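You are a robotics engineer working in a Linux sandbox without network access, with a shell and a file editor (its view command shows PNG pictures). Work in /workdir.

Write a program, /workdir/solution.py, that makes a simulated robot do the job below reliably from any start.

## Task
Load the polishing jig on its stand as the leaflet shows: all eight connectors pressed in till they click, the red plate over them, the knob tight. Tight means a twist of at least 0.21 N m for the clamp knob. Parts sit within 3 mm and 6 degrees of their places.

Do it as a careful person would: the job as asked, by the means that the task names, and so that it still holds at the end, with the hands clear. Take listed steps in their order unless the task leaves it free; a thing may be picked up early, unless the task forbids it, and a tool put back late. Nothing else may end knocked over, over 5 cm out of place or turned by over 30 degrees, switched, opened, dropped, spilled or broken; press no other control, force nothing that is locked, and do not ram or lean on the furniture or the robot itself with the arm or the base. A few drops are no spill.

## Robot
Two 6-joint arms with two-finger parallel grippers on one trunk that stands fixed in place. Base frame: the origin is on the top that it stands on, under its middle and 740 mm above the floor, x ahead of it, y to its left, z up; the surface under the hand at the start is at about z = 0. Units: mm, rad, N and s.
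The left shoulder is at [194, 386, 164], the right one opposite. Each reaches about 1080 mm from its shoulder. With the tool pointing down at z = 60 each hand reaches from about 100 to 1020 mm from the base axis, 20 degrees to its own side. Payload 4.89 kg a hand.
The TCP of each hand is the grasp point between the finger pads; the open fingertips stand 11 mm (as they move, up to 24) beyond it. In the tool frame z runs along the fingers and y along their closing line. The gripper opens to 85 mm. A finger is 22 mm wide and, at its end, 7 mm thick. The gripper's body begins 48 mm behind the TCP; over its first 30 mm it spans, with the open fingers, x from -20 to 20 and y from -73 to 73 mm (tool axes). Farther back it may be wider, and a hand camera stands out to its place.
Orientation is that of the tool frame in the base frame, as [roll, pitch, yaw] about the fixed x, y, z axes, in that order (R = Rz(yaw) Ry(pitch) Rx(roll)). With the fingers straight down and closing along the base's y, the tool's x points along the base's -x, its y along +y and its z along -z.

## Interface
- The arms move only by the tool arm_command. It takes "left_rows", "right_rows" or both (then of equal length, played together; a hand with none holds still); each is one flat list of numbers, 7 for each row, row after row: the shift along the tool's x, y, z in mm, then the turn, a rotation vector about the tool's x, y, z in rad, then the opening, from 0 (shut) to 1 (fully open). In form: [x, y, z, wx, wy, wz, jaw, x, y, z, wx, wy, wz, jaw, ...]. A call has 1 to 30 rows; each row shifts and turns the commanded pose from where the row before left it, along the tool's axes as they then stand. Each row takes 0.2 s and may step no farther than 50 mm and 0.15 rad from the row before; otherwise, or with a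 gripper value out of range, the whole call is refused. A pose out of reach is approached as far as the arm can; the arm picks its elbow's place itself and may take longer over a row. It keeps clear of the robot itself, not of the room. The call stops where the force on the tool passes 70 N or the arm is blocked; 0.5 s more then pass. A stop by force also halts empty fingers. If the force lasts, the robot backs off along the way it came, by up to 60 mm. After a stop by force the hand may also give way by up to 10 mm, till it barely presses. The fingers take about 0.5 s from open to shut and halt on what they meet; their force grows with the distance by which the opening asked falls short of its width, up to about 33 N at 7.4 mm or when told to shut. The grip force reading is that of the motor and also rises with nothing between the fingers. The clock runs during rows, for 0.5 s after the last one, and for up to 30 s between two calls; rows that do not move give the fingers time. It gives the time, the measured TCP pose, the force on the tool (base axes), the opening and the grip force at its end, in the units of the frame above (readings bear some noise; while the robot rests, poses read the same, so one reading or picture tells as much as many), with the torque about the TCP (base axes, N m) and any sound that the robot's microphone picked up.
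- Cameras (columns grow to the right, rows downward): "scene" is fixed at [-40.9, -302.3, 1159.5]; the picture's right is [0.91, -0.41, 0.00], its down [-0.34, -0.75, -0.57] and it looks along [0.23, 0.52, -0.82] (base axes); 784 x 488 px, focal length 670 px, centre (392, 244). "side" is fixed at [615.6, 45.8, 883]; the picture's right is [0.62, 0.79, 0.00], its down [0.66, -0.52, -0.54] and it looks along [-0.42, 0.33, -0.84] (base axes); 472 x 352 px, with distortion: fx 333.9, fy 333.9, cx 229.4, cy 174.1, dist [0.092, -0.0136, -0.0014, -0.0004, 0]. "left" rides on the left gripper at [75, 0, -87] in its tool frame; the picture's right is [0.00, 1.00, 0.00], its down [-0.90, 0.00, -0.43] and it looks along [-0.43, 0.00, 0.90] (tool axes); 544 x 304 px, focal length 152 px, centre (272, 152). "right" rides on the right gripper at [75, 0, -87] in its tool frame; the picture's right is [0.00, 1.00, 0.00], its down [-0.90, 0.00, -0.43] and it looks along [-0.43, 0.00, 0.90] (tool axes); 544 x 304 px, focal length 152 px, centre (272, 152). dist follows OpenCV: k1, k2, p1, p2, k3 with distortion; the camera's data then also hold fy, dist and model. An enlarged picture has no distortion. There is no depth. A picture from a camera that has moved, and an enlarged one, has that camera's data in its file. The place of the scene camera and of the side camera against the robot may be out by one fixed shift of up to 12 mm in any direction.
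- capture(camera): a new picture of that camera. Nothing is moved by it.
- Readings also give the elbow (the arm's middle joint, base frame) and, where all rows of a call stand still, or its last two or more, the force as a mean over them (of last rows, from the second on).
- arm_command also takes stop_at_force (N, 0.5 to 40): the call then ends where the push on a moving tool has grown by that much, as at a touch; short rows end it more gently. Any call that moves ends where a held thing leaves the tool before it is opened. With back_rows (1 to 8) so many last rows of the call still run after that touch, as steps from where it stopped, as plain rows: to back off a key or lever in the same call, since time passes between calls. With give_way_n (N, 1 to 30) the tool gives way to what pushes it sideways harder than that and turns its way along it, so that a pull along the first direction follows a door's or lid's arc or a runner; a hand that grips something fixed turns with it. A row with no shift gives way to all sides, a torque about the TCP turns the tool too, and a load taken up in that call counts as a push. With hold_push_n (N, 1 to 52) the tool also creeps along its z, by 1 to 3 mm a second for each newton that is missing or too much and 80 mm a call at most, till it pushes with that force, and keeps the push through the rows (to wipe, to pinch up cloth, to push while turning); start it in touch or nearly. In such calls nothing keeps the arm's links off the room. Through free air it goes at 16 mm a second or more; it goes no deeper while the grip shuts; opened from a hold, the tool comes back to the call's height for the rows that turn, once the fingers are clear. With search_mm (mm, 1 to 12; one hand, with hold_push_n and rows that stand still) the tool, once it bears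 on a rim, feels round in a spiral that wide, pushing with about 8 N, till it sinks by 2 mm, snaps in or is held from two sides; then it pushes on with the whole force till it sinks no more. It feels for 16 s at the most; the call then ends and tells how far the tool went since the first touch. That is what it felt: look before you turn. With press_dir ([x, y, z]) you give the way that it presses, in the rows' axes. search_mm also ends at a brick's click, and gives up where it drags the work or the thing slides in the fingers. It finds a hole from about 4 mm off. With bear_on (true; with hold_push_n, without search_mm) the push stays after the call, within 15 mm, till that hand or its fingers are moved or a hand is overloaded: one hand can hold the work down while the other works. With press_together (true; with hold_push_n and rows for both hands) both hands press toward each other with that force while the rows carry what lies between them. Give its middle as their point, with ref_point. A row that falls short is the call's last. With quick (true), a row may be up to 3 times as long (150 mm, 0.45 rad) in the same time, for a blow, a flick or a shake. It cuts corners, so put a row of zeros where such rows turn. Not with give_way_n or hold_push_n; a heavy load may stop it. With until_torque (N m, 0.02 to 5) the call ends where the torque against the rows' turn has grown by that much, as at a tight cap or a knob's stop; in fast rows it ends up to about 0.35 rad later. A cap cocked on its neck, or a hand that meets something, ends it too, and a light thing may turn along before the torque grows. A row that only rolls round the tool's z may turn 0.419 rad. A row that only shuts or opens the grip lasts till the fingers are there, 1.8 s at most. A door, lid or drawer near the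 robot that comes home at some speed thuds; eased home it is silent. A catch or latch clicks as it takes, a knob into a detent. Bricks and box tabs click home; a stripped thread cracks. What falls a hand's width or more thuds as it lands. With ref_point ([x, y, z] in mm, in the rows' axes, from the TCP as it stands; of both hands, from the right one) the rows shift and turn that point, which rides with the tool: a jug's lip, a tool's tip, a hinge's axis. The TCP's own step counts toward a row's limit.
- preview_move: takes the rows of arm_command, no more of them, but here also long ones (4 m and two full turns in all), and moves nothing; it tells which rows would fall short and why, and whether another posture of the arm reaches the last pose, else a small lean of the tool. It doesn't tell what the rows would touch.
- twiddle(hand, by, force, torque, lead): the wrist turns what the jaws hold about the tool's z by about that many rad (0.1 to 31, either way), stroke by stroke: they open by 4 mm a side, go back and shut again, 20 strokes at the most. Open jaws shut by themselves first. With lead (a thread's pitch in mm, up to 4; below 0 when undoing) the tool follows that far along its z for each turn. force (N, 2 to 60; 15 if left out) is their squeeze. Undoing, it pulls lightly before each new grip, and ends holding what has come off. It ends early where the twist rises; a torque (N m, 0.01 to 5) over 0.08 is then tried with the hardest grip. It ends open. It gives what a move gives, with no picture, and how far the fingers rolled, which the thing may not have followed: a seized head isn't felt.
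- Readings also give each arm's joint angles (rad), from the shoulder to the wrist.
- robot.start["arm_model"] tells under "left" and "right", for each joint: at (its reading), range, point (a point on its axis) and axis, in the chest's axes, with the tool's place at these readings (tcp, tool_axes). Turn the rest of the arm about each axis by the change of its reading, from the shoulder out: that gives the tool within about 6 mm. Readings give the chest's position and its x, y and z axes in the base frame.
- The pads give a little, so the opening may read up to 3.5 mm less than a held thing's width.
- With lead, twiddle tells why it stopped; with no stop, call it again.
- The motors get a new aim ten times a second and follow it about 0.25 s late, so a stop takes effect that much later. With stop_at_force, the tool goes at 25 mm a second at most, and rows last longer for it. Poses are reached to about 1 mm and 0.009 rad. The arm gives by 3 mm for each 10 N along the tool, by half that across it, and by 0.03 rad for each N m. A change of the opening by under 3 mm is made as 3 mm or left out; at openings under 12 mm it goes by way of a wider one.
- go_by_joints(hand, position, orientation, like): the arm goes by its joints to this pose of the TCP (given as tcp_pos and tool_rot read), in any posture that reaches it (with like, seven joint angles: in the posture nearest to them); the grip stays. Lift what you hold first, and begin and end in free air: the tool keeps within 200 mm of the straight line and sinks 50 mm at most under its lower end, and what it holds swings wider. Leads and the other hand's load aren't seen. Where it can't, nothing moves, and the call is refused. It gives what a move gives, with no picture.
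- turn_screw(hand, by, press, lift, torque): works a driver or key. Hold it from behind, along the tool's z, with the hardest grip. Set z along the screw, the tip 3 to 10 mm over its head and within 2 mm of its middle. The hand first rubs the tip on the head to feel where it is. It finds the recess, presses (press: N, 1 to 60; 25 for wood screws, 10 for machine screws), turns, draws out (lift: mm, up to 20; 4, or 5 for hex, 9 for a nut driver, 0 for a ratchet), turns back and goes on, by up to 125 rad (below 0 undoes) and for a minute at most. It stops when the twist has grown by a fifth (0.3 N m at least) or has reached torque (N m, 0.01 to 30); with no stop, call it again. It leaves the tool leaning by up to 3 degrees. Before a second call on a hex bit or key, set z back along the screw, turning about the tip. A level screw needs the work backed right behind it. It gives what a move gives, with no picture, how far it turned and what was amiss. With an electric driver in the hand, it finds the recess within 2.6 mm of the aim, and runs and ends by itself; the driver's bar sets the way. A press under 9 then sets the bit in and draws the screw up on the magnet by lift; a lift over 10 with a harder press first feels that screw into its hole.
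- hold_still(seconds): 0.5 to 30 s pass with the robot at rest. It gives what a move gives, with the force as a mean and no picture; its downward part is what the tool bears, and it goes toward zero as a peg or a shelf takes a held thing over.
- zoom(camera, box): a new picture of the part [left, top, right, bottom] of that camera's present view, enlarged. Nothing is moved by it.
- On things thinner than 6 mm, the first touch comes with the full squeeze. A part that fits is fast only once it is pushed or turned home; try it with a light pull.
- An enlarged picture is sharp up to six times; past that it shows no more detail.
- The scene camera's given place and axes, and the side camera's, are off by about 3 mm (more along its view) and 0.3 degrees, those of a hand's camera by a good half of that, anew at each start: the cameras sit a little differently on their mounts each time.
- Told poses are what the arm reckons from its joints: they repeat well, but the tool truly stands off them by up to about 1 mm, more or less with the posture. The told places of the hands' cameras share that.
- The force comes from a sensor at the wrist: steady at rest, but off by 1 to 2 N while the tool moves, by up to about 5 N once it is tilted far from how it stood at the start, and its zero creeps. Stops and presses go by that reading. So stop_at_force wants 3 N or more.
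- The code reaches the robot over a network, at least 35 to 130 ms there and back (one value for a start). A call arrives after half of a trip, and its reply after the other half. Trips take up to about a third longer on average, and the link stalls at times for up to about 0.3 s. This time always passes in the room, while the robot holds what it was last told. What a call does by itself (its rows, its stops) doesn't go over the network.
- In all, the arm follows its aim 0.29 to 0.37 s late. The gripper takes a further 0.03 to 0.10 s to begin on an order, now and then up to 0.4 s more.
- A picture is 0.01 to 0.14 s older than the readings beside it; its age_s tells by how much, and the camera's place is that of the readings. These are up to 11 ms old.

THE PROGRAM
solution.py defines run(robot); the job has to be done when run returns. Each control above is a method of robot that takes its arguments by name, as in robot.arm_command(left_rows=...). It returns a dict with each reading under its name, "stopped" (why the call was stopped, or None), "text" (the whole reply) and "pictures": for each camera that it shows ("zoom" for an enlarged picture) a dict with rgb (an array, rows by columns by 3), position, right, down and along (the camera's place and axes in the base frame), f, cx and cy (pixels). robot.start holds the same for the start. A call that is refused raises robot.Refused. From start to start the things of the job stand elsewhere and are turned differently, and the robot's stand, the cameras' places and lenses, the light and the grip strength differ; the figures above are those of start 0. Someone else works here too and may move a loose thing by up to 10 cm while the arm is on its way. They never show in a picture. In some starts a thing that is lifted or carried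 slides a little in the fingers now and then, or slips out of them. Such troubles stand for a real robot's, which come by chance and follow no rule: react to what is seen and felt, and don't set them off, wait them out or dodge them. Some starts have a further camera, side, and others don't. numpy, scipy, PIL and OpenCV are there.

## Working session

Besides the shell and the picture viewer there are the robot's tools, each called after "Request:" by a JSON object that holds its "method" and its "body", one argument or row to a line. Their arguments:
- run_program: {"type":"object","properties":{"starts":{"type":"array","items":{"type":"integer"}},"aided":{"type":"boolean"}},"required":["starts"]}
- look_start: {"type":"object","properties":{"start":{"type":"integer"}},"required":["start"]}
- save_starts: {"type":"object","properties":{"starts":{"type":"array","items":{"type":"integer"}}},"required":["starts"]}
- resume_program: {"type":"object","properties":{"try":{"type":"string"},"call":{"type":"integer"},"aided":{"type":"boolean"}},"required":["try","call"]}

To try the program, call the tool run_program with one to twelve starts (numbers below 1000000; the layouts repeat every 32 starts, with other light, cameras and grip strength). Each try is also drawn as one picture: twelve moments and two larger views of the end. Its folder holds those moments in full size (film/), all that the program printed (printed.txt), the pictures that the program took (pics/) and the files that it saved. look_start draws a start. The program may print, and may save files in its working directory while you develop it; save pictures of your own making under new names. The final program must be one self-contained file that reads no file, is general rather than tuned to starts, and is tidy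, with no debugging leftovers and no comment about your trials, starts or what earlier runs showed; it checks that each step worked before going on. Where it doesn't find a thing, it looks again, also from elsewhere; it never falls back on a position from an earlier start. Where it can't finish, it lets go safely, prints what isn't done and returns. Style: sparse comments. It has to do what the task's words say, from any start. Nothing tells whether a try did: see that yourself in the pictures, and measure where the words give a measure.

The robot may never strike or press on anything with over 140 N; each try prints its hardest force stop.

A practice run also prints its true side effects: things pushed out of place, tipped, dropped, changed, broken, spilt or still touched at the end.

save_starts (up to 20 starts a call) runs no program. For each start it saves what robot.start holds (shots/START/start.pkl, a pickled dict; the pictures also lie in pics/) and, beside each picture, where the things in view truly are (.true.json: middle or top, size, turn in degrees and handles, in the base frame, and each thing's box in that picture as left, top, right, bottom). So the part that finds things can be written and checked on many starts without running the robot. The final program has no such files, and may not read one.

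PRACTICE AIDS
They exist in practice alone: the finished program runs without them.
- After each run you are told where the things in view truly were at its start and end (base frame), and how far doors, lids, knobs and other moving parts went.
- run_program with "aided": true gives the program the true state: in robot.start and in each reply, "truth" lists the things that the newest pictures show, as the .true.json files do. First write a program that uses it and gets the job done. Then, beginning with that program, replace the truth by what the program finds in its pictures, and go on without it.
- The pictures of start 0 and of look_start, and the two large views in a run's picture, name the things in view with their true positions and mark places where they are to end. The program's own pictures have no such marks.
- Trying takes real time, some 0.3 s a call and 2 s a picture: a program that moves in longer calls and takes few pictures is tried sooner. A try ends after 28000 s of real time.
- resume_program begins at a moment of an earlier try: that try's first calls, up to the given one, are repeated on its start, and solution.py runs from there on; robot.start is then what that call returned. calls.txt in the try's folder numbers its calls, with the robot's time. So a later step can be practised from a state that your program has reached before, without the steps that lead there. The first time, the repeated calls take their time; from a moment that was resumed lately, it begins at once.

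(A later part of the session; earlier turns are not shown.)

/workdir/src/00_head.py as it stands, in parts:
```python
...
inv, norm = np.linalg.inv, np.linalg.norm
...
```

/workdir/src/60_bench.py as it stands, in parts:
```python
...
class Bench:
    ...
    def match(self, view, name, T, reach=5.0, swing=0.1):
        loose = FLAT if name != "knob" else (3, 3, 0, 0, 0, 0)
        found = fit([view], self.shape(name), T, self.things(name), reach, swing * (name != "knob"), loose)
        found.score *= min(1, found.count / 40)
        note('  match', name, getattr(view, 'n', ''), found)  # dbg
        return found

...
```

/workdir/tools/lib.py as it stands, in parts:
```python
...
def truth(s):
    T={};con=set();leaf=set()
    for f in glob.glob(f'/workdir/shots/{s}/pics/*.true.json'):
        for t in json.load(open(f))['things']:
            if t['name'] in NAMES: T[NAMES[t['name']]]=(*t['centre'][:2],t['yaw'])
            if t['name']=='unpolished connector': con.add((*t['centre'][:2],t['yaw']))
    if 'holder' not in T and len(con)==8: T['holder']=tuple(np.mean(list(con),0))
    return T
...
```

```bash
cd /workdir && for s in 20 30; do echo == $s; grep PLAN runs/016_start$s/log.txt | tail -1; grep -v '^\. ' runs/016_start$s/log.txt | grep -E 'twist|strokes' | awk '{printf "%s/%s:%s ", $2,$3,$4} END {print ""}' | fold -w 200; done; for s in 11 14 18; do echo == $s;  grep PLAN runs/015_start$s/log.txt | tail -1; grep -v '^\. ' runs/015_start$s/log.txt | grep -E 'twist|strokes' | awk '{printf "%s/%s:%s ", $2,$3,$4} END {print ""}' | fold -w 200; done; grep PLAN runs/016_start28/log.txt | tail -1; ls runs/016_start20; cat runs/016_start20/printed.txt | head -30
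```

```text
== 20
PLAN left None 1 -> None 12 lean -0.1 cost 0.09 0.07
-1.5/1.5: 35.48/0.08:-0.02 35.48/0.16:0.01 35.48/0.24:-0.0 35.48/0.32:0.04 35.48/0.4:0.02 35.48/0.48:-0.02 35.48/0.56:0.02 35.48/0.64:0.01 35.48/0.72:0.04 35.48/0.8:-0.0 35.48/0.88:-0.0 35.48/0.96:-0.
02 35.48/1.04:-0.0 35.48/1.12:-0.0 35.48/1.2:0.02 36.81/0.08:0.03 36.81/0.16:0.03 36.81/0.24:-0.01 36.81/0.32:0.02 36.81/0.4:0.02 36.81/0.48:0.03 36.81/0.56:0.04 36.81/0.64:0.07 36.81/0.72:0.04 36.81/
0.8:0.08 36.81/0.88:0.08 36.81/0.96:0.06 36.81/1.04:0.03 36.81/1.12:0.12 36.81/1.2:0.21 36.81/1.28:0.23 36.81/1.36:0.24 36.81/1.44:0.21 36.81/1.52:0.2 36.81/1.6:0.19 36.81/1.68:0.07 36.81/1.76:0.09 36
.81/1.84:0.15 36.81/1.92:0.3 36.81/2.0:0.19 36.81/2.08:0.21 36.81/2.16:0.18 36.81/2.24:0.18 36.81/2.32:0.11 36.81/2.4:0.15 36.81/2.48:0.29 36.81/2.56:0.21 36.81/2.64:0.2 36.81/2.72:0.18 36.81/2.8:0.15
 36.81/2.88:0.09 36.81/2.96:0.19 36.81/3.04:0.26 39.84/0.08:0.14 39.84/0.16:0.13 39.84/0.24:0.09 39.84/0.32:-0.02 39.84/0.4:0.29 39.84/0.48:0.26 39.84/0.56:0.22 39.84/0.64:0.16 39.84/0.72:0.09 39.84/0
.8:0.03 39.84/0.88:0.09 39.84/0.96:0.31 39.84/1.04:0.21 39.84/1.12:0.14 39.84/1.2:0.12 39.84/1.28:0.1 39.84/1.36:-0.03 39.84/1.44:0.21 39.84/1.52:0.31 39.84/1.6:0.24 39.84/1.68:0.23 39.84/1.76:0.18 39
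.84/1.84:0.14 39.84/1.92:0.06 39.84/2.0:0.26 39.84/2.08:0.24 39.84/2.16:0.21 39.84/2.24:0.19 39.84/2.32:0.23 39.84/2.4:0.12 39.84/2.48:0.07 39.84/2.56:0.29 39.84/2.64:0.24 39.84/2.72:0.22 39.84/2.8:0.
21 39.84/2.88:0.19 39.84/2.96:0.1 39.84/3.04:0.16 
== 30
PLAN left None 12 -> None 20 lean 0.0 cost 0.0 0.01
-1.5/1.5: 36.42/0.08:-0.02 36.42/0.16:-0.01 36.42/0.24:-0.01 36.42/0.32:-0.03 36.42/0.4:0.0 36.42/0.48:0.0 36.42/0.56:0.0 36.42/0.64:0.06 36.42/0.72:0.02 36.42/0.8:0.02 36.42/0.88:0.01 36.42/0.96:0.02
 36.42/1.04:0.05 36.42/1.12:0.05 36.42/1.2:0.05 37.66/0.08:0.08 37.66/0.16:0.08 37.66/0.24:0.06 37.66/0.32:-0.05 37.66/0.4:0.14 37.66/0.48:0.17 37.66/0.56:0.29 37.66/0.64:0.28 37.66/0.72:0.29 37.66/0.
8:0.25 37.66/0.88:0.18 37.66/0.96:0.1 37.66/1.04:0.05 37.66/1.12:0.15 37.66/1.2:0.34 37.66/1.28:0.36 
== 11
PLAN left None 12 -> None 11 lean 0.0 cost 0.0 0.0
-1.5/1.5: 37.1/0.07:0.0 37.1/0.14:0.03 37.1/0.21:0.03 37.1/0.28:0.03 37.1/0.35:0.03 37.1/0.42:0.04 37.1/0.49:0.04 37.1/0.56:0.04 37.1/0.63:0.07 37.1/0.7:0.09 37.1/0.77:0.09 37.1/0.84:0.19 37.1/0.91:0.
25 37.1/0.98:0.26 37.1/1.05:0.31 
== 14
PLAN right None 15 -> None 5 lean 0.0 cost 0.02 0.0
-1.5/1.5: 37.13/0.07:0.03 37.13/0.14:0.03 37.13/0.21:0.03 37.13/0.28:0.03 37.13/0.35:0.03 37.13/0.42:0.04 37.13/0.49:0.06 37.13/0.56:0.08 37.13/0.63:0.18 37.13/0.7:0.18 37.13/0.77:0.18 37.13/0.84:0.18
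 37.13/0.91:0.18 37.13/0.98:0.28 37.13/1.05:0.28 
== 18
PLAN left None 6 -> None 3 lean -0.1 cost 0.05 0.05
-1.5/1.5: 36.43/0.07:0.01 36.43/0.14:0.01 36.43/0.21:0.03 36.43/0.28:0.04 36.43/0.35:0.04 36.43/0.42:0.04 36.43/0.49:0.04 36.43/0.56:0.04 36.43/0.63:0.05 36.43/0.7:0.05 36.43/0.77:0.05 36.43/0.84:0.05
 36.43/0.91:0.05 36.43/0.98:0.05 36.43/1.05:0.05 37.69/0.07:0.16 37.69/0.14:0.26 37.69/0.21:0.26 37.69/0.28:0.38 
PLAN left None 14 -> None 11 lean 0.0 cost 0.0 0.0
calls.txt
film
film.png
log.txt
pics
printed.txt
shots.pkl
solution.py
states.pkl
```

```bash
cd /workdir && for s in 3 9 22 26; do echo == $s; grep -n "FOUND stand\|FOUND holder" runs/016_start$s/log.txt | head -2; grep -n -B2 -A1 "blocked\|held up" runs/016_start$s/log.txt | cut -c1-260 | head -12; done; python3 -c "
import pickle,numpy as np
st=pickle.load(open('out/stands.pkl','rb'))
print({s:tuple(np.round(st[s][:2]).astype(int).tolist()) for s in range(32)})
r=pickle.load(open('shots/0/start.pkl','rb')); m=r['arm_model']['left']; print(m)"; ls runs/016_start9/film
```

```text
== 3
12:FOUND stand [250.8 470.6 0.4 y90.0 t0.0]
99:FOUND holder [313.7 234.5 1.1 y57.5 t0.0]
311-  out of reach left 7 0 -0.65 [164.5 -0.02 118.5 -1.59]
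312-. 271.3 l [216.4 468.9 320.1] f [-0.70 -0.30 0.20] tq [0.03 -0.09 -0.01] w 13.9 
313:! 274.8 l [142.7 661.1 321.1] f [-0.60 0.20 -0.30] tq [-0.04 -0.05 -0.01] w 13.9 {'stopped': 'row 13 (left hand): the arm was blocked (upper arm on something outside); the commanded pose is now the measur', 'hardest press of base, trunk or arm so f': '102 
314-! 276.1 l [167.9 648.8 318.9] f [-0.40 0.10 -0.10] tq [-0.03 -0.04 0.00] w 13.9 {'hardest press of base, trunk or arm so f': '102 N', 'stops so far': 1}
315:SETBACK load_connector the left arm was held up
316-! 277.0 l [168.0 648.8 318.9] f [-0.34 0.34 0.10] tq [-0.04 -0.02 0.00] w 13.9 {'hardest press of base, trunk or arm so f': '102 N', 'stops so far': 1}
== 9
12:FOUND stand [250.0 470.9 0.6 y89.9 t0.0]
67:FOUND holder [231.9 306.7 0.8 y92.4 t0.0]
283-  out of reach left 7 0 -0.65 [162.5 -0.01 116.6 -1.58]
284-. 241.2 l [215.0 470.2 319.8] f [-0.30 1.10 -0.20] tq [-0.14 -0.03 0.08] w 13.9 
285:! 244.7 l [135.8 658.0 320.5] f [0.40 1.00 0.10] tq [-0.15 0.05 0.01] w 13.9 {'stopped': 'row 14 (left hand): the arm was blocked (upper arm on something outside); the commanded pose is now the measur', 'hardest press of base, trunk or arm so f': '77 N', '
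286-! 246.1 l [152.5 618.0 318.8] f [0.20 1.00 0.00] tq [-0.14 0.05 0.01] w 13.9 {'hardest press of base, trunk or arm so f': '77 N', 'stops so far': 1}
287:SETBACK load_connector the left arm was held up
288-! 247.0 l [152.5 618.1 318.9] f [0.12 1.03 0.20] tq [-0.13 0.05 0.01] w 13.9 {'hardest press of base, trunk or arm so f': '77 N', 'stops so far': 1}
--
303-  out of reach left 7 0 -0.65 [162.5 -0.01 116.6 -1.58]
304-! 251.0 l [152.7 617.8 320.2] f [0.20 1.20 0.10] tq [-0.17 0.05 0.01] w 13.9 {'hardest press of base, trunk or arm so f': '77 N', 'stops so far': 1}
305:! 252.8 l [129.4 676.9 320.0] f [0.10 0.60 -0.20] tq [-0.10 0.04 0.00] w 13.9 {'stopped': 'row 6 (left hand): the arm was blocked (upper arm on something outside); the commanded pose is now the measure', 'hardest press of base, trunk or arm so f': '79 N', 
306-! 254.5 l [152.9 617.6 319.3] f [0.10 1.00 0.00] tq [-0.15 0.04 0.01] w 13.9 {'hardest press of base, trunk or arm so f': '79 N', 'stops so far': 2}
307:SETBACK load_connector the left arm was held up
== 22
12:FOUND stand [249.9 470.9 0.2 y90.0 t0.0]
96:FOUND holder [288.2 242.4 0.4 y91.6 t0.0]
313-  out of reach left 7 0 -0.65 [163.4 -0.01 117.8 -1.58]
314-. 287.4 l [214.3 470.0 320.0] f [1.50 -0.10 -1.40] tq [-0.01 0.25 -0.01] w 14.0 
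315:! 291.1 l [140.2 663.0 320.5] f [1.10 0.60 0.20] tq [-0.09 0.14 0.02] w 14.0 {'stopped': 'row 14 (left hand): the arm was blocked (upper arm on something outside); the commanded pose is now the measur', 'hardest press of base, trunk or arm so f': '70 N', '
316-! 292.5 l [166.8 648.7 319.8] f [0.50 0.50 0.90] tq [-0.11 0.05 0.02] w 14.0 {'hardest press of base, trunk or arm so f': '70 N', 'stops so far': 1}
317:SETBACK load_connector the left arm was held up
318-! 293.5 l [167.0 648.7 319.8] f [0.40 0.66 0.64] tq [-0.14 0.06 0.02] w 14.0 {'hardest press of base, trunk or arm so f': '70 N', 'stops so far': 1}
--
447-  out of reach right 7 3 -0.65 [851.5 1.41 757.2 1.37]
448-PLAN left 7 1 -> 0 1 lean -0.1 cost 0.09 0.23
449:! 365.3 l [118.2 699.7 319.9] f [0.60 1.20 0.60] tq [-0.17 0.08 0.04] w 14.0 {'stopped': 'row 4 (left hand): the arm was blocked (upper arm on something outside); the commanded pose is now the measure', 'hardest press of base, trunk or arm so f': '80 N', '
450-! 366.5 l [111.1 715.5 319.9] f [0.80 0.00 0.20] tq [0.00 0.11 0.01] w 14.0 {'hardest press of base, trunk or arm so f': '80 N', 'stops so far': 2}
451:SETBACK load_connector the left arm was held up
== 26
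12:FOUND stand [250.9 470.6 0.7 y90.0 t0.0]
62:FOUND holder [288.7 297.1 0.4 y50.3 t0.0]
278-  out of reach left 3 0 -0.2 [118.0 1.28 165.0 2.85]
279-. 209.0 l [218.0 471.3 320.1] f [0.70 -0.10 -0.60] tq [0.04 0.11 0.00] w 14.1 
280:! 212.5 l [124.3 688.0 320.8] f [0.00 0.30 -0.30] tq [-0.04 0.00 -0.01] w 14.1 {'stopped': 'row 15 (left hand): the arm was blocked (upper arm on something outside); the commanded pose is now the measur', 'hardest press of base, trunk or arm so f': '77 N',
281-! 214.4 l [153.5 617.3 319.4] f [-0.30 0.20 -0.30] tq [-0.02 -0.03 -0.02] w 14.1 {'hardest press of base, trunk or arm so f': '77 N', 'stops so far': 1}
282:SETBACK load_connector the left arm was held up
283-! 215.3 l [153.5 617.5 319.5] f [-0.15 0.27 -0.20] tq [-0.02 -0.01 -0.02] w 14.1 {'hardest press of base, trunk or arm so f': '77 N', 'stops so far': 1}
--
304-  out of reach left 3 0 -0.2 [118.0 1.28 165.0 2.85]
305-! 219.0 l [153.5 617.5 319.5] f [0.00 0.20 -0.20] tq [-0.01 0.01 -0.02] w 14.1 {'hardest press of base, trunk or arm so f': '77 N', 'stops so far': 1}
306:! 220.4 l [137.9 655.2 320.8] f [0.20 -0.20 -0.50] tq [0.04 0.03 0.00] w 14.1 {'stopped': 'row 5 (left hand): the arm was blocked (upper arm on something outside); the commanded pose is now the measure', 'hardest press of base, trunk or arm so f': '77 N', 
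307-! 221.7 l [153.0 618.0 319.9] f [-0.10 0.40 -0.10] tq [-0.04 -0.03 0.01] w 14.1 {'hardest press of base, trunk or arm so f': '77 N', 'stops so far': 2}
308:SETBACK load_connector the left arm was held up
{0: (293, 327), 1: (287, -71), 2: (247, 482), 3: (250, 469), 4: (213, -197), 5: (246, 466), 6: (254, 567), 7: (297, 419), 8: (299, 416), 9: (245, 456), 10: (251, 473), 11: (253, 570), 12: (298, 422), 13: (288, 418), 14: (212, -197), 15: (246, 486), 16: (293, 377), 17: (180, -198), 18: (302, -71), 19: (295, 422), 20: (313, 408), 21: (303, 315), 22: (248, 467), 23: (245, 461), 24: (258, 574), 25: (302, 413), 26: (251, 472), 27: (252, 568), 28: (256, 559), 29: (303, 422), 30: (298, 423), 31: (252, 466)}
{'at': [-1.32505, -0.23667, 0.0, 1.98706, 1.75249, 1.57167, -1.32523], 'range': [[-2.96706, 2.96706], [-1.65806, 1.95477], [0.0, 0.0], [0.03491, 2.86234], [-1.15192, 4.76475], [-2.96706, 2.96706], [-3.05433, 3.05433]], 'point': [[60.0, 420.0, 0.0], [193.9, 386.4, 0.0], [193.9, 386.4, 0.0], [42.5, 321.7, 413.2], [136.4, 695.8, 343.1], [259.6, 664.9, 343.1], [283.9, 762.1, 243.3]], 'axis': [[0.0, 0.0, -1.0], [-0.9699, 0.2433, 0.0], [0.0, 0.0, 0.0], [-0.9699, 0.2433, 0.0], [0.9699, -0.2433, 0.0], [0.2433, 0.9699, 0.002], [0.0004, -0.0022, 1.0]], 'slides': [False, False, False, False, False, False, False], 'tcp': [283.8, 762.4, 101.3], 'tool_axes': [[-1.0, 0.0002, 0.0004], [0.0002, 1.0, 0.0022], [-0.0004, 0.0022, -1.0]]}
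00_0s.png
01_17s.png
02_39s.png
03_65s.png
04_86s.png
05_107s.png
06_134s.png
07_157s.png
08_196s.png
09_245s.png
10_288s.png
11_340s.png
```

```bash
cd /workdir && for s in 3 22; do echo == $s; grep "PLAN\|out of reach\|FOUND jig\|SETBACK" runs/016_start$s/log.txt | cut -c1-110 | head -32; done; grep preview runs/016_start3/log.txt | cut -c1-330 | head -8; python3 - <<'E'
import sys; sys.path.insert(0,'/workdir/tools')
from lib import *
st=pickle.load(open('/workdir/out/stands.pkl','rb'))
for s in range(32):
    T=truth(s); print(s,tuple(np.round(st[s][:2]).astype(int).tolist()),' '.join(f"{k[0]}({v[0]:.0f},{v[1]:.0f})" for k,v in sorted(T.items())))
E
```

```text
== 3
FOUND jig [228.5 702.7 0.6 y63.8 t0.0]
PLAN left None 8 -> None 20 lean -0.1 cost 0.07 0.1
SETBACK load_jig it slipped out of the fingers
FOUND jig [228.4 702.4 1.1 y65.4 t0.0]
PLAN left None 8 -> None 20 lean -0.1 cost 0.07 0.1
  out of reach left 7 1 -0.2 [168.4 0.77 174.0 -2.38]
  out of reach left 7 3 0.2 [168.4 0.77 174.0 0.76]
  out of reach left 7 1 -0.1 [134.1 0.89 159.1 -2.25]
  out of reach left 7 2 0.65 [164.5 -0.02 118.5 1.55]
  out of reach left 7 0 -0.65 [164.5 -0.02 118.5 -1.59]
  out of reach right 7 3 0.2 [876.7 1.18 791.9 1.17]
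  out of reach right 7 1 -0.2 [876.7 1.18 791.9 -1.97]
  out of reach right 7 3 0.1 [870.8 1.20 785.8 1.20]
  out of reach right 7 0 -0.65 [708.9 1.16 628.2 -0.33]
  out of reach right 7 1 -0.1 [870.8 1.20 785.8 -1.94]
  out of reach right 7 2 0.65 [708.9 1.16 628.2 2.81]
  out of reach right 7 0 -0.5 [741.5 1.18 656.3 -0.35]
  out of reach right 7 2 0.5 [741.5 1.18 656.3 2.79]
  out of reach left 7 2 0.5 [138.6 0.20 114.7 1.80]
  out of reach left 7 2 -0.2 [117.1 1.27 165.3 2.85]
  out of reach left 7 3 0.1 [134.1 0.89 159.1 0.89]
  out of reach left 7 0 -0.5 [138.6 0.20 114.7 -1.34]
  out of reach left 7 2 0.4 [122.0 0.37 116.9 1.97]
  out of reach right 7 0 -0.4 [764.7 1.19 678.1 -0.35]
  out of reach right 7 2 0.4 [764.7 1.19 678.1 2.79]
  out of reach right 7 0 0.0 [865.6 1.23 780.2 -0.34]
  out of reach right 7 0 -0.3 [789.1 1.20 701.8 -0.36]
  out of reach right 7 2 0.0 [865.6 1.23 780.2 2.80]
  out of reach right 7 2 0.3 [789.1 1.20 701.8 2.79]
  out of reach right 7 0 -0.1 [839.7 1.22 753.2 -0.35]
  out of reach right 7 0 -0.2 [814.1 1.21 727.0 -0.35]
  out of reach right 7 2 0.1 [839.7 1.22 753.2 2.79]
== 22
FOUND jig [116.1 662.9 0.6 y45.3 t0.0]
PLAN left None 8 -> None 20 lean -0.1 cost 0.08 0.1
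  out of reach left 7 1 -0.2 [168.3 0.77 173.9 -2.38]
  out of reach left 7 3 0.2 [168.3 0.77 173.9 0.77]
  out of reach left 7 1 -0.1 [134.1 0.90 159.0 -2.24]
  out of reach left 7 2 0.65 [163.4 -0.01 117.4 1.56]
  out of reach left 7 0 -0.65 [163.4 -0.01 117.4 -1.58]
  out of reach right 7 3 0.2 [877.4 1.18 792.6 1.17]
  out of reach right 7 1 -0.2 [877.4 1.18 792.6 -1.97]
  out of reach right 7 3 0.1 [871.6 1.20 786.6 1.21]
  out of reach right 7 1 -0.1 [871.6 1.20 786.6 -1.94]
  out of reach right 7 0 -0.65 [709.7 1.16 629.0 -0.33]
  out of reach right 7 2 0.65 [709.7 1.16 629.0 2.81]
  out of reach right 7 0 -0.5 [742.3 1.18 657.1 -0.35]
  out of reach left 7 2 -0.2 [117.7 1.27 165.4 2.85]
  out of reach left 7 2 0.5 [137.5 0.20 113.8 1.81]
  out of reach left 7 3 0.1 [134.1 0.90 159.0 0.90]
  out of reach left 7 0 -0.5 [137.5 0.20 113.8 -1.33]
  out of reach left 7 2 0.4 [121.0 0.38 116.3 1.98]
  out of reach right 7 0 -0.4 [765.6 1.19 678.9 -0.35]
  out of reach right 7 2 0.5 [742.3 1.18 657.1 2.79]
  out of reach right 7 2 0.4 [765.6 1.19 678.9 2.79]
  out of reach right 7 0 0.0 [866.5 1.23 781.1 -0.34]
  out of reach right 7 0 -0.3 [789.9 1.20 702.6 -0.35]
  out of reach right 7 2 0.0 [866.5 1.23 781.1 2.81]
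  out of reach right 7 2 0.3 [789.9 1.20 702.6 2.79]
  out of reach right 7 0 -0.1 [840.6 1.22 754.1 -0.34]
  out of reach right 7 0 -0.2 [815.0 1.21 727.8 -0.35]
  out of reach right 7 2 0.1 [840.6 1.22 754.1 2.80]
  out of reach right 7 3 0.0 [866.5 1.23 781.1 1.24]
  out of reach right 7 2 0.2 [815.0 1.21 727.8 2.79]
  out of reach right 7 1 0.0 [866.5 1.23 781.1 -1.91]
    preview left [226.3 440.8 147.2 y-0.1 t11.5] 12 left hand would fall short: row 14 (row 14: the arm would meet the robot's body; short by 31.0 mm and 0.0 rad; another posture of the arm reaches the last pose)
    preview left [226.3 440.8 147.2 y-0.1 t11.5] 12 left hand would fall short: row 14 (row 14: the arm would meet the robot's body; short by 31.0 mm and 0.0 rad; another posture of the arm reaches the last pose)
    preview left [226.3 440.8 147.2 y-0.1 t11.5] 12 left hand would fall short: row 14 (row 14: the arm would meet the robot's body; short by 32.0 mm and 0.0 rad; another posture of the arm reaches the last pose)
    preview left [226.3 440.8 147.2 y179.9 t11.5] 7 left hand would fall short: row 9 (row 9: the arm would meet the robot's body; short by 32.0 mm and 0.0 rad; another posture of the arm reaches the last pose)
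    preview left [226.3 440.8 147.2 y179.9 t11.5] 7 left hand would fall short: row 9 (row 9: the arm would meet the robot's body; short by 32.0 mm and 0.0 rad; another posture of the arm reaches the last pose)
    preview left [226.3 440.8 147.2 y179.9 t11.5] 7 left hand would fall short: row 9 (row 9: the arm would meet the robot's body; short by 31.0 mm and 0.0 rad; another posture of the arm reaches the last pose)
    preview left [224.5 440.8 147.5 y-0.1 t5.7] 12 left hand would fall short: row 12, 13, 14, 15 (row 12: the arm would meet the robot's body; short by 147.0 mm and 0.0 rad; no clear posture reaches the last pose from here; it does with the tool turned by [-0.192, 0.192, 0.017] rad about the base axes)
    preview left [222.6 429.6 144.7 y89.9 t37.2] 7 left hand would fall short: row 8, 9, 10 (row 8: the arm would meet the robot's body; short by 13.0 mm and 0.0 rad; no clear posture reaches the last pose from here; it does with the tool turned by [0.0, 0.209, 0.157] rad about the base axes)
0 (293, 327) h(170,234) j(283,603) k(434,262) p(423,372)
1 (287, -71) h(274,-298) j(194,74) k(293,-190) p(443,-192)
2 (247, 482) h(349,289) j(134,728) k(397,436) p(325,661)
3 (250, 469) h(313,234) j(228,702) k(299,577) p(374,670)
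4 (213, -197) h(247,-376) j(83,-99) k(296,-160) p(76,109)
5 (246, 466) h(307,271) j(226,643) k(407,264) p(378,643)
6 (254, 567) h(310,332) j(99,830) k(281,671) p(279,792)
7 (297, 419) h(235,241) j(153,672) k(199,389) p(428,507)
8 (299, 416) h(260,260) j(242,696) k(324,550) p(501,689)
9 (245, 456) h(231,306) j(149,631) k(364,479) p(376,679)
10 (251, 473) h(269,241) j(192,647) k(329,461) p(390,744)
11 (253, 570) h(220,330) j(340,725) k(349,282) p(134,695)
12 (298, 422) h(177,259) j(168,638) k(298,268) p(343,596)
13 (288, 418) h(279,208) j(231,611) k(436,415) p(373,637)
14 (212, -197) h(388,-317) j(18,-180) k(253,-146) p(87,78)
15 (246, 486) h(353,248) j(316,668) k(343,373) p(366,502)
16 (293, 377) h(162,176) j(147,633) k(293,92) p(370,547)
17 (180, -198) h(415,-268) j(12,-264) k(398,-409) p(97,151)
18 (302, -71) h(320,-306) j(292,196) k(144,-305) p(420,-113)
19 (295, 422) h(198,229) j(171,625) k(311,193) p(398,629)
20 (313, 408) h(179,291) j(158,697) k(260,547) p(410,665)
21 (303, 315) h(180,152) j(249,553) k(288,170) p(416,442)
22 (248, 467) h(288,241) j(117,663) k(394,342) p(310,632)
23 (245, 461) h(355,265) j(136,677) k(375,389) p(343,656)
24 (258, 574) h(342,348) j(54,738) k(400,492) p(326,779)
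25 (302, 413) h(307,241) j(215,683) k(188,334) p(405,562)
26 (251, 472) h(288,297) j(260,726) k(243,574) p(372,538)
27 (252, 568) h(280,382) j(131,699) k(404,654) p(311,789)
28 (256, 559) h(226,390) j(100,625) k(418,476) p(244,794)
29 (303, 422) h(267,182) j(434,539) k(317,535) p(319,724)
30 (298, 423) h(212,205) j(358,670) k(409,250) p(434,369)
31 (252, 466) h(270,303) j(151,614) k(358,527) p(334,679)
```

```bash
cd /workdir && for r in 004 005 006 007 008; do echo == $r; ls runs/${r}_start3 | tr '\n' ' '; grep -h "PLAN\|out of reach\|SETBACK\|Not done" runs/${r}_start3/log.txt runs/${r}_start3/printed.txt 2>/dev/null | cut -c1-110 | head -12; done; cat exp1.py | head -40; for s in 9 26; do echo == $s; grep "PLAN\|out of reach left" runs/016_start$s/log.txt | cut -c1-110 | head -14; done; grep -h "PLAN" runs/016_start22/log.txt
```

```text
== 004
calls.txt film film.png pics printed.txt solution.py == 005
calls.txt film film.png log.txt pics printed.txt shots.pkl solution.py == 006
calls.txt film film.png log.txt pics printed.txt solution.py == 007
calls.txt film film.png log.txt pics printed.txt solution.py == 008
calls.txt film film.png log.txt pics printed.txt solution.py 

def explore_knob(job, hand, place, held):
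    axis = place[:3, 3]; start = hand.aim
    def at(a, dz): return shifted(pose(axis) @ upright(0, 0, 0, -a) @ pose(-axis) @ start, z=dz)
    total, a, half = 0, 0, .9
    hand.rest(); zero = hand.torque.copy()
    for n in range(30):
        dz = lambda t: -min(PITCH * t / 2 / PI + .5, 8.5)
        steps = np.linspace(0, half - a, 14)[1:]
        ok = hand.play([at(a + s, dz(total + s)) for s in steps], swing=.2, until_torque=.1)
        turned = -wrap(angles_of(hand.tcp)[0] - angles_of(start)[0]) - a
        total += turned; a += turned
        note('STROKE', n, total, hand.torque - zero, hand.force)
        if not ok and total > 10: break
        hand.grip(39); hand.move(*[at(s, dz(total)) for s in np.linspace(a, -half, 7)[1:]], swing=.15); a = -half; hand.grip(0)
    hand.rest()
    hand.grip(39); hand.move(*[at(s, dz(total)) for s in np.linspace(a, -half, 7)[1:]], swing=.15); a = -half; hand.rest(); zero = hand.torque.copy(); hand.grip(0)
    for n in range(40):
        a += .04; hand.play([at(a, dz(total))] * 3)
        note('CREEP', a + half, -wrap(angles_of(hand.tcp)[0] - angles_of(start)[0]) + half, hand.torque - zero, hand.force, hand.sounds)
    hand.grip(39); hand.rise(250); hand.look(apply(job.where['jig'], jig_with(EIGHT).corners))
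== 9
PLAN left None 7 -> None 19 lean -0.1 cost 0.1 0.1
  out of reach left 7 1 -0.2 [168.2 0.77 173.9 -2.37]
  out of reach left 7 3 0.2 [168.2 0.77 173.9 0.77]
  out of reach left 7 1 -0.1 [134.0 0.90 159.0 -2.24]
  out of reach left 7 2 0.65 [163.1 -0.01 117.2 1.56]
  out of reach left 7 0 -0.65 [163.1 -0.01 117.2 -1.58]
  out of reach left 7 2 -0.2 [117.7 1.27 165.4 2.86]
  out of reach left 7 2 0.5 [137.2 0.20 113.7 1.81]
  out of reach left 7 3 0.1 [134.0 0.90 159.0 0.90]
  out of reach left 7 0 -0.5 [137.2 0.20 113.7 -1.33]
  out of reach left 7 2 0.4 [120.7 0.38 116.3 1.98]
  out of reach left 7 0 -0.4 [120.7 0.38 116.3 -1.16]
  out of reach left 7 0 0.2 [117.7 1.27 165.4 -0.29]
PLAN left 5 1 -> 6 3 lean 0.3 cost 0.19 0.25
== 26
PLAN left None 19 -> None 19 lean -0.1 cost 0.06 0.1
  out of reach left 3 3 -0.2 [167.8 0.78 173.4 -2.37]
  out of reach left 3 1 0.2 [167.8 0.78 173.4 0.77]
  out of reach left 3 3 -0.1 [133.5 0.91 158.5 -2.24]
  out of reach left 3 0 0.65 [163.0 -0.01 116.9 1.56]
  out of reach left 3 2 -0.65 [163.0 -0.01 116.9 -1.58]
  out of reach left 3 0 -0.2 [117.1 1.28 165.0 2.86]
  out of reach left 3 0 0.5 [137.0 0.21 113.3 1.81]
  out of reach left 3 1 0.1 [133.5 0.91 158.5 0.90]
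  out of reach left 3 2 -0.5 [137.0 0.21 113.3 -1.33]
  out of reach left 3 0 0.4 [120.4 0.38 115.9 1.98]
  out of reach left 3 2 -0.4 [120.4 0.38 115.9 -1.16]
  out of reach left 3 2 0.2 [117.1 1.28 165.0 -0.28]
PLAN left 4 1 -> 2 1 lean 0.3 cost 0.2 0.25
PLAN left None 8 -> None 20 lean -0.1 cost 0.08 0.1
PLAN left 5 1 -> 6 1 lean -0.3 cost 0.19 0.22
PLAN left 7 1 -> 0 1 lean -0.1 cost 0.09 0.23
PLAN left 7 1 -> 0 1 lean -0.1 cost 0.09 0.23
PLAN left 6 1 -> 5 1 lean -0.2 cost 0.14 0.18
PLAN left 6 1 -> 5 1 lean -0.2 cost 0.14 0.18
PLAN left 6 1 -> 5 1 lean -0.2 cost 0.14 0.18
PLAN left 0 0 -> 4 2 lean -0.1 cost 0.07 0.09
PLAN left 4 1 -> 1 1 lean 0.0 cost 0.05 0.09
PLAN left 1 0 -> 2 0 lean 0.0 cost 0.02 0.14
PLAN left 2 0 -> 3 2 lean 0.1 cost 0.07 0.09
```

```bash
cd /workdir && grep -n "STEP\|PLAN\|SETBACK\|blocked\|pressed\|gripped" runs/016_start3/log.txt | cut -c1-130 | head -30; ls runs/016_start3/film; python3 - <<'E'
from PIL import Image
import glob
fs=sorted(glob.glob('/workdir/runs/016_start9/film/*.png'))
im=Image.open(fs[9]); print(im.size); im.save('/workdir/out/v.png')
E
```

```text
13:STEP load_jig 11.7
22:PLAN left None 8 -> None 20 lean -0.1 cost 0.07 0.1
36:  gripped 18.0 [2.0 0.0 43.9 y119.7 t5.6]
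39:SETBACK load_jig it slipped out of the fingers
46:STEP slipped 56.9
47:STEP load_jig 56.9
53:PLAN left None 8 -> None 20 lean -0.1 cost 0.07 0.1
67:  gripped 18.0 [2.2 0.0 43.8 y119.7 t5.6]
85:  pressed 0.0 0.0 left [-1.04 0.14 2.59] []
91:STEP load_connector 118.9
260:PLAN left 4 1 -> 6 1 lean -0.3 cost 0.19 0.23
270:  gripped 8.7 [7.2 0.0 39.9 y90.4 t17.4]
293:  pressed 0.0 0.0 left [1.02 0.25 1.56] ['snap']
297:STEP load_connector 267.4
313:! 274.8 l [142.7 661.1 321.1] f [-0.60 0.20 -0.30] tq [-0.04 -0.05 -0.01] w 13.9 {'stopped': 'row 13 (left hand): the arm was 
315:SETBACK load_connector the left arm was held up
317:STEP load_connector 277.0
446:PLAN left 0 1 -> 0 1 lean -0.1 cost 0.09 0.22
457:  gripped 9.3 [2.3 0.0 41.0 y90.0 t5.6]
463:SETBACK load_connector it slipped out of the fingers
470:STEP slipped 370.4
00_0s.png
01_18s.png
02_51s.png
03_62s.png
04_93s.png
05_119s.png
06_146s.png
07_181s.png
08_225s.png
09_267s.png
10_331s.png
11_371s.png
(640, 400)
```

View /workdir/out/v.png

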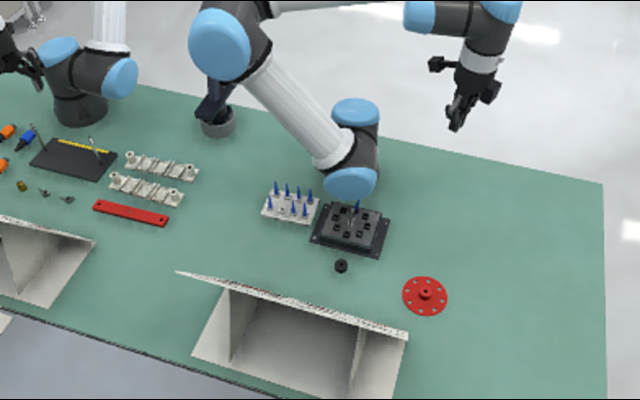

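```bash
cd /workdir && for d in runs/015_* runs/016_*; do grep -h "in hand" $d/log.txt | python3 -c "
import sys,re
L=[l.split() for l in sys.stdin]
import numpy as np
out=[]
for l in L:
    s=' '.join(l); m=re.match(r'in hand (\w+) (\d+) \[(.*?)\] ([\d.]+) (\d+) true \[(.*?)\] yaw (\S+) tilt (\S+)',s)
    if not m: continue
    t=np.array(m[6].split(),float); f=np.array(m[3].split(),float)
    tilt=0 if m[8]=='None' else float(m[8])
    if np.linalg.norm(t)>2.2 or abs(float(m[7]))>2 and m[1]!='knob' and abs((float(m[7])+22.5)%45-22.5)>2 or tilt>2: print('$d'[5:],m[1][:4],m[2],'fit',np.round(f,1),m[4],m[5],'true',np.round(t,1),m[7],m[8])
"; done; cat runs/015_*/log.txt runs/016_*/log.txt | grep -c "in hand conn"; cat runs/015_*/log.txt runs/016_*/log.txt | grep "in hand conn" | sed -n '1,400p' | awk 'NR%14==0' | cut -c1-140
```

```text
015_start11 conn 25 fit [ 0.6 -0.  -0.1  0.   0.  -0. ] 0.62 73 true [ 1.9 -0.1 -1.2] -0 0
015_start11 conn 27 fit [ 1.7 -0.  -0.3 -0.   1.   0. ] 0.79 63 true [ 1.8  0.7 -1.3] -0 0
015_start14 jig 7 fit [-0.2  0.  -0.3 -0.   0.  -2.2] 0.91 359 true [-0.2  0.1  0.2] 3 0
015_start14 plat 48 fit [-0.8  0.  -0.   0.2  0.3 -6.3] 0.7 171 true [-0.6  0.4  0.4] -36 1
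015_start14 plat 49 fit [-0.7 -0.  -0.2  0.1  0.2 -6.4] 0.69 163 true [-0.5  0.3  0.9] -36 0
015_start14 knob 58 fit [ 0.5  0.  -0.4 -0.1 -0.3 -0. ] 0.8 90 true [ 1.1 -0.2 -0.2] 70 3
015_start14 knob 59 fit [ 0.4 -0.  -0.4 -0.1 -0.4  0. ] 0.81 89 true [ 0.8 -0.2 -0.3] 70 3
016_start0 plat 48 fit [-0.2  0.1  0.2 -0.2  0.3  2.5] 0.66 171 true [ 0.2 -0.3  0.8] -9 0
016_start0 plat 49 fit [-0.2  0.1 -0.1 -0.1  0.3  1.8] 0.62 167 true [-0.2  0.3  1.6] -9 0
016_start17 jig 7 fit [-1.  -0.1  0.6  0.6  0.8  1.8] 0.15 283 true [-3.7  0.1  3.6] 8 24
016_start17 jig 8 fit [-0.2 -1.   0.5  1.5  2.4  1.4] 0.19 284 true [-3.8 -0.5  4.7] 8 24
016_start20 conn 29 fit [ 1.3 -0.7 -0.5 -0.6  1.1  0.1] 0.36 81 true [ 1.4 -0.1 -1. ] 1 3
016_start30 plat 49 fit [ 0.4 -0.1 -0.4  0.2  0.2  5.4] 0.69 178 true [ 0.6 -0.5 -0.3] -8 0
016_start30 plat 50 fit [ 0.4 -0.  -0.4  0.3  0.3  5.6] 0.67 165 true [ 1.  -0.4  0.2] -8 0
016_start4 jig 9 fit [-0.4  0.1 -0.2 -0.2 -0.1 -2.9] 0.97 279 true [-0.7  0.   0.2] 3 0
016_start4 plat 62 fit [ 0.2  0.  -0.2 -0.1  0.3 -1.5] 0.65 164 true [ 0.2 -0.8 -0.6] -37 0
203
  in hand connector 39 [1.37 0.03 -0.70 -0.04 1.16 0.01] 0.84 80 true [1.19 -1.12 -0.85] yaw -0 tilt 0
  in hand connector 35 [0.07 0.06 -0.05 0.08 0.54 -0.00] 0.68 68 true [-0.42 0.34 0.74] yaw 0 tilt 0
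  in hand connector 31 [-0.68 0.07 0.00 -0.31 0.18 0.00] 0.78 54 true [-0.91 -0.18 0.57] yaw 0 tilt 0
  in hand connector 28 [-0.25 0.16 -0.07 -0.09 0.71 -0.00] 0.77 64 true [-1.17 0.39 0.82] yaw -0 tilt 0
  in hand connector 23 [0.21 0.02 -0.11 0.05 0.34 0.00] 0.69 81 true [0.02 -0.38 1.07] yaw 0 tilt 0
  in hand connector 19 [0.25 -0.17 -0.06 0.14 0.61 0.01] 0.68 78 true [0.46 -0.44 -0.28] yaw -0 tilt 0
  in hand connector 15 [0.39 -0.30 0.04 -0.78 0.59 -0.16] 0.68 63 true [0.45 -0.27 0.25] yaw -0 tilt 2
  in hand connector 43 [0.32 -1.57 0.18 0.03 -0.16 0.02] 0.62 29 true [0.49 -0.42 0.35] yaw 0 tilt 0
  in hand connector 52 [0.28 0.13 -0.07 0.69 0.42 0.07] 0.64 78 true [0.17 -0.22 0.12] yaw 0 tilt 2
  in hand connector 23 [1.73 0.04 -0.43 -0.09 1.03 0.01] 0.79 78 true [0.54 0.07 0.68] yaw -0 tilt 0
  in hand connector 14 [0.43 0.02 -0.16 0.15 1.12 -0.01] 0.83 59 true [0.07 0.17 -0.09] yaw 0 tilt 1
  in hand connector 42 [0.59 -0.08 -0.07 -0.23 0.74 -0.03] 0.56 87 true [0.90 -0.08 0.40] yaw -0 tilt 0
  in hand connector 47 [0.36 -0.46 0.11 0.36 0.39 0.07] 0.72 68 true [-0.02 -0.22 -0.35] yaw 0 tilt 0
  in hand connector 34 [0.02 0.01 -0.10 -0.22 0.82 0.02] 0.93 45 true [-0.95 0.37 0.85] yaw -0 tilt 1
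```

```bash
cd /workdir && sed -n '34,40p;456,469p' runs/016_start3/log.txt | cut -c1-250; echo; grep -n -B12 -A6 "w 5.1" runs/016_start12/log.txt | head -36 | cut -c1-220; echo; grep -n -A16 "in hand plate" runs/016_start7/log.txt | tail -19 | cut -c1-200
```

```text
. 46.4 l [226.7 702.4 45.2] f [-0.03 -0.39 0.36] tq [-0.08 0.01 0.03] w 18.0 
. 47.5 l [226.7 702.4 45.2] f [-0.08 -0.39 -0.03] tq [0.14 0.07 0.00] w 18.0 
  gripped 18.0 [2.0 0.0 43.9 y119.7 t5.6]
. 49.0 l [226.7 702.1 56.9] f [0.20 -0.20 -4.00] tq [0.03 0.05 -0.01] w 18.0 
! 50.6 l [226.9 701.7 150.0] f [0.30 0.00 -0.80] tq [0.01 0.05 -0.02] w 0.0 {'stopped': 'row 5 (left hand): the held thing left the tool; the commanded pose is now the measured one'}
SETBACK load_jig it slipped out of the fingers
. 51.7 l [227.1 701.5 200.3] f [0.30 -0.20 -0.70] tq [0.03 0.04 0.00] w 0.0 
! 354.8 l [267.7 210.7 57.8] f [-0.36 0.03 -0.37] tq [-0.02 -0.03 0.02] w 9.3 {'hardest press of base, trunk or arm so f': '102 N', 'stops so far': 1}
  gripped 9.3 [2.3 0.0 41.0 y90.0 t5.6]
! 356.3 l [267.7 210.7 70.0] f [-0.40 -0.30 -1.30] tq [0.05 -0.06 -0.01] w 9.3 {'hardest press of base, trunk or arm so f': '102 N', 'stops so far': 1}
! 357.8 l [266.5 210.2 147.9] f [-0.50 -0.30 -0.80] tq [0.04 -0.05 0.00] w 9.3 {'hardest press of base, trunk or arm so f': '102 N', 'stops so far': 1}
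! 358.9 l [266.6 210.1 147.8] f [-0.42 -0.28 -0.70] tq [0.03 -0.06 -0.01] w 9.3 {'hardest press of base, trunk or arm so f': '102 N', 'stops so far': 1}
  in hand connector 24 [0.53 0.21 -0.20 1.25 1.16 -0.13] 0.56 68 true [0.52 0.53 0.37] yaw -0 tilt 2
! 364.0 l [275.6 352.4 147.9] f [-1.00 -0.40 0.00] tq [0.05 -0.13 -0.01] w 0.0 {'stopped': 'row 22 (left hand): the held thing left the tool; the commanded pose is now the measured one', 'heard': 'thud', 'hardest press of base, trunk or arm so f': '1
SETBACK load_connector it slipped out of the fingers
! 365.3 l [275.4 352.4 200.4] f [-0.20 -0.10 -0.70] tq [0.02 -0.02 -0.03] w 0.0 {'hardest press of base, trunk or arm so f': '102 N', 'stops so far': 1}
! 366.8 l [275.4 352.4 200.3] f [-0.39 -0.15 -0.65] tq [0.00 -0.04 -0.03] w 85.3 {'hardest press of base, trunk or arm so f': '102 N', 'stops so far': 1}
! 367.8 l [275.4 352.4 200.3] f [-0.38 -0.17 -0.64] tq [0.06 -0.02 -0.03] w 85.3 {'hardest press of base, trunk or arm so f': '102 N', 'stops so far': 1}
! 369.4 l [275.4 352.2 299.9] f [-0.50 -0.50 -0.60] tq [0.07 -0.05 -0.03] w 85.3 {'hardest press of base, trunk or arm so f': '102 N', 'stops so far': 1}
! 370.4 l [275.4 352.2 300.2] f [-0.49 -0.24 -0.71] tq [0.02 -0.04 -0.02] w 85.3 {'hardest press of base, trunk or arm so f': '102 N', 'stops so far': 1}
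TRUTH [('-port jig', [250.0, 470.0, 56.0], -90.0, 0), ('own plate', [374.0, 670.0, 11.0], -83.0, 0), ('lamp knob', [299.0, 577.0, 10.0], 7.0, 0), ('connector', [317.0, 285.0, 44.0], -122.0, 0), ('connector', [301.0, 260.0, 44.0], -122.0, 0), ('connec

395-. 491.1 l [172.8 277.9 54.2] f [-0.29 0.48 2.06] tq [-0.09 -0.23 0.12] w 9.0 
396-. 492.2 l [172.8 277.9 54.2] f [-0.43 0.45 2.20] tq [-0.07 -0.20 0.10] w 9.0 
397-  gripped 9.0 [-13.9 0.0 37.5 y90.2 t37.4]
398-. 493.8 l [172.6 278.0 66.4] f [-0.90 -0.50 0.60] tq [0.07 -0.20 -0.04] w 9.0 
399-. 495.4 l [171.6 278.2 144.7] f [-0.40 -0.10 0.90] tq [0.00 -0.19 0.01] w 9.0 
400-. 496.6 l [171.7 278.2 144.5] f [-0.20 0.10 0.87] tq [0.00 -0.17 0.01] w 9.0 
401-  in hand connector 41 [0.36 -0.45 0.31 0.02 0.18 0.01] 1.0 19 true [0.66 0.00 0.29] yaw 0 tilt 0
402-. 499.7 l [340.9 393.0 144.8] f [-1.20 0.30 1.00] tq [0.02 -0.24 0.07] w 9.0 
403-. 500.8 l [340.7 392.8 144.9] f [-1.16 0.37 0.95] tq [0.01 -0.26 0.08] w 9.0 
404-  match jig 42 [301.8 420.9 22.5 y90.0 t0.0] sc 0.91 n 475
405-. 502.2 l [340.7 392.8 144.8] f [-1.16 0.37 0.92] tq [0.03 -0.24 0.07] w 9.0 
406-  in hand connector 43 [-0.05 -0.18 -0.08 -0.04 -0.70 -0.04] 0.77 22 true [0.79 -0.35 0.55] yaw 0 tilt 0
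407:! 504.9 l [341.5 392.6 106.7] f [-1.00 -0.10 -1.50] tq [0.11 -0.27 0.03] w 5.1 {'stopped': "row 10 (left hand): FORCE on the row's line, as far along as t"}
408-! 507.5 l [343.0 392.3 89.5] f [-0.60 -1.50 22.5] tq [0.05 0.17 0.04] w 5.9 {'heard': 'snap'}
409-. 508.7 l [342.8 392.4 85.8] f [0.90 -1.80 23.7] tq [-0.04 0.09 0.10] w 6.2 
410-. 509.8 l [342.5 392.3 83.2] f [0.60 -2.10 23.2] tq [0.01 0.09 0.07] w 6.2 
411-. 510.8 l [342.3 392.5 80.1] f [0.90 -2.00 23.4] tq [-0.03 0.17 0.09] w 6.6 
412-. 511.8 l [342.6 392.4 77.8] f [-0.30 -2.90 23.2] tq [0.10 0.18 0.00] w 6.6 
413-. 512.8 l [342.3 392.7 76.0] f [0.60 -2.70 28.0] tq [-0.03 0.11 0.10] w 9.0 

406-. 485.8 l [300.9 419.7 138.7] f [0.20 0.50 -0.40] tq [-0.06 0.04 0.00] w 26.9 
407-. 486.9 l [301.1 419.7 138.7] f [-0.01 0.60 -0.34] tq [-0.08 0.01 0.03] w 26.9 
408:  in hand plate 50 [-0.45 -0.08 -0.11 -0.01 0.38 -0.20] 0.95 165 true [-0.40 0.29 0.48] yaw 45 tilt 0
409-. 488.1 l [300.7 419.4 130.1] f [-0.40 0.50 -0.10] tq [-0.07 -0.06 0.02] w 26.9 
410-. 489.2 l [300.7 419.5 126.6] f [-0.30 0.40 0.10] tq [-0.06 -0.04 0.01] w 26.9 
411-. 490.1 l [300.3 418.6 123.3] f [-0.50 0.40 -0.40] tq [-0.05 -0.07 0.03] w 26.9 
412-. 491.0 l [300.3 418.5 120.2] f [-0.80 1.20 0.10] tq [-0.07 -0.13 0.01] w 26.9 
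413-. 491.9 l [300.2 418.6 117.6] f [-0.60 0.60 0.00] tq [-0.08 -0.11 0.02] w 26.9 
414-. 492.9 l [300.2 418.9 115.9] f [-1.90 -1.20 5.00] tq [-0.03 -0.05 -0.16] w 26.4 
415-. 493.8 l [300.1 418.8 115.4] f [-3.50 -2.40 7.50] tq [0.02 0.01 -0.17] w 26.4 
416-. 494.7 l [300.2 418.6 115.1] f [-3.50 -2.20 7.20] tq [0.01 0.01 -0.15] w 26.4 
417-. 495.6 l [299.7 418.9 114.8] f [-1.30 -3.30 6.80] tq [0.03 -0.04 -0.15] w 26.4 
418-. 496.5 l [299.6 418.7 114.6] f [-1.00 -0.10 7.30] tq [0.11 -0.07 -0.14] w 26.4 
419-. 497.4 l [299.7 418.6 114.0] f [-1.60 -0.60 9.60] tq [0.18 -0.05 -0.17] w 26.4 
420-. 498.3 l [299.6 418.6 113.8] f [-1.80 -0.80 9.30] tq [0.18 -0.07 -0.18] w 26.4 
421-. 499.2 l [299.6 418.5 113.8] f [-0.90 0.00 7.70] tq [0.17 -0.05 -0.15] w 26.4 
422-. 500.1 l [299.5 418.5 113.7] f [-1.10 0.00 7.70] tq [0.18 -0.06 -0.13] w 26.4 
423-. 501.0 l [299.4 418.6 113.4] f [-1.60 -0.70 10.4] tq [0.20 -0.04 -0.18] w 26.4 
424-. 501.9 l [299.4 418.6 113.3] f [-0.80 0.00 8.10] tq [0.20 -0.06 -0.16] w 26.4 
```

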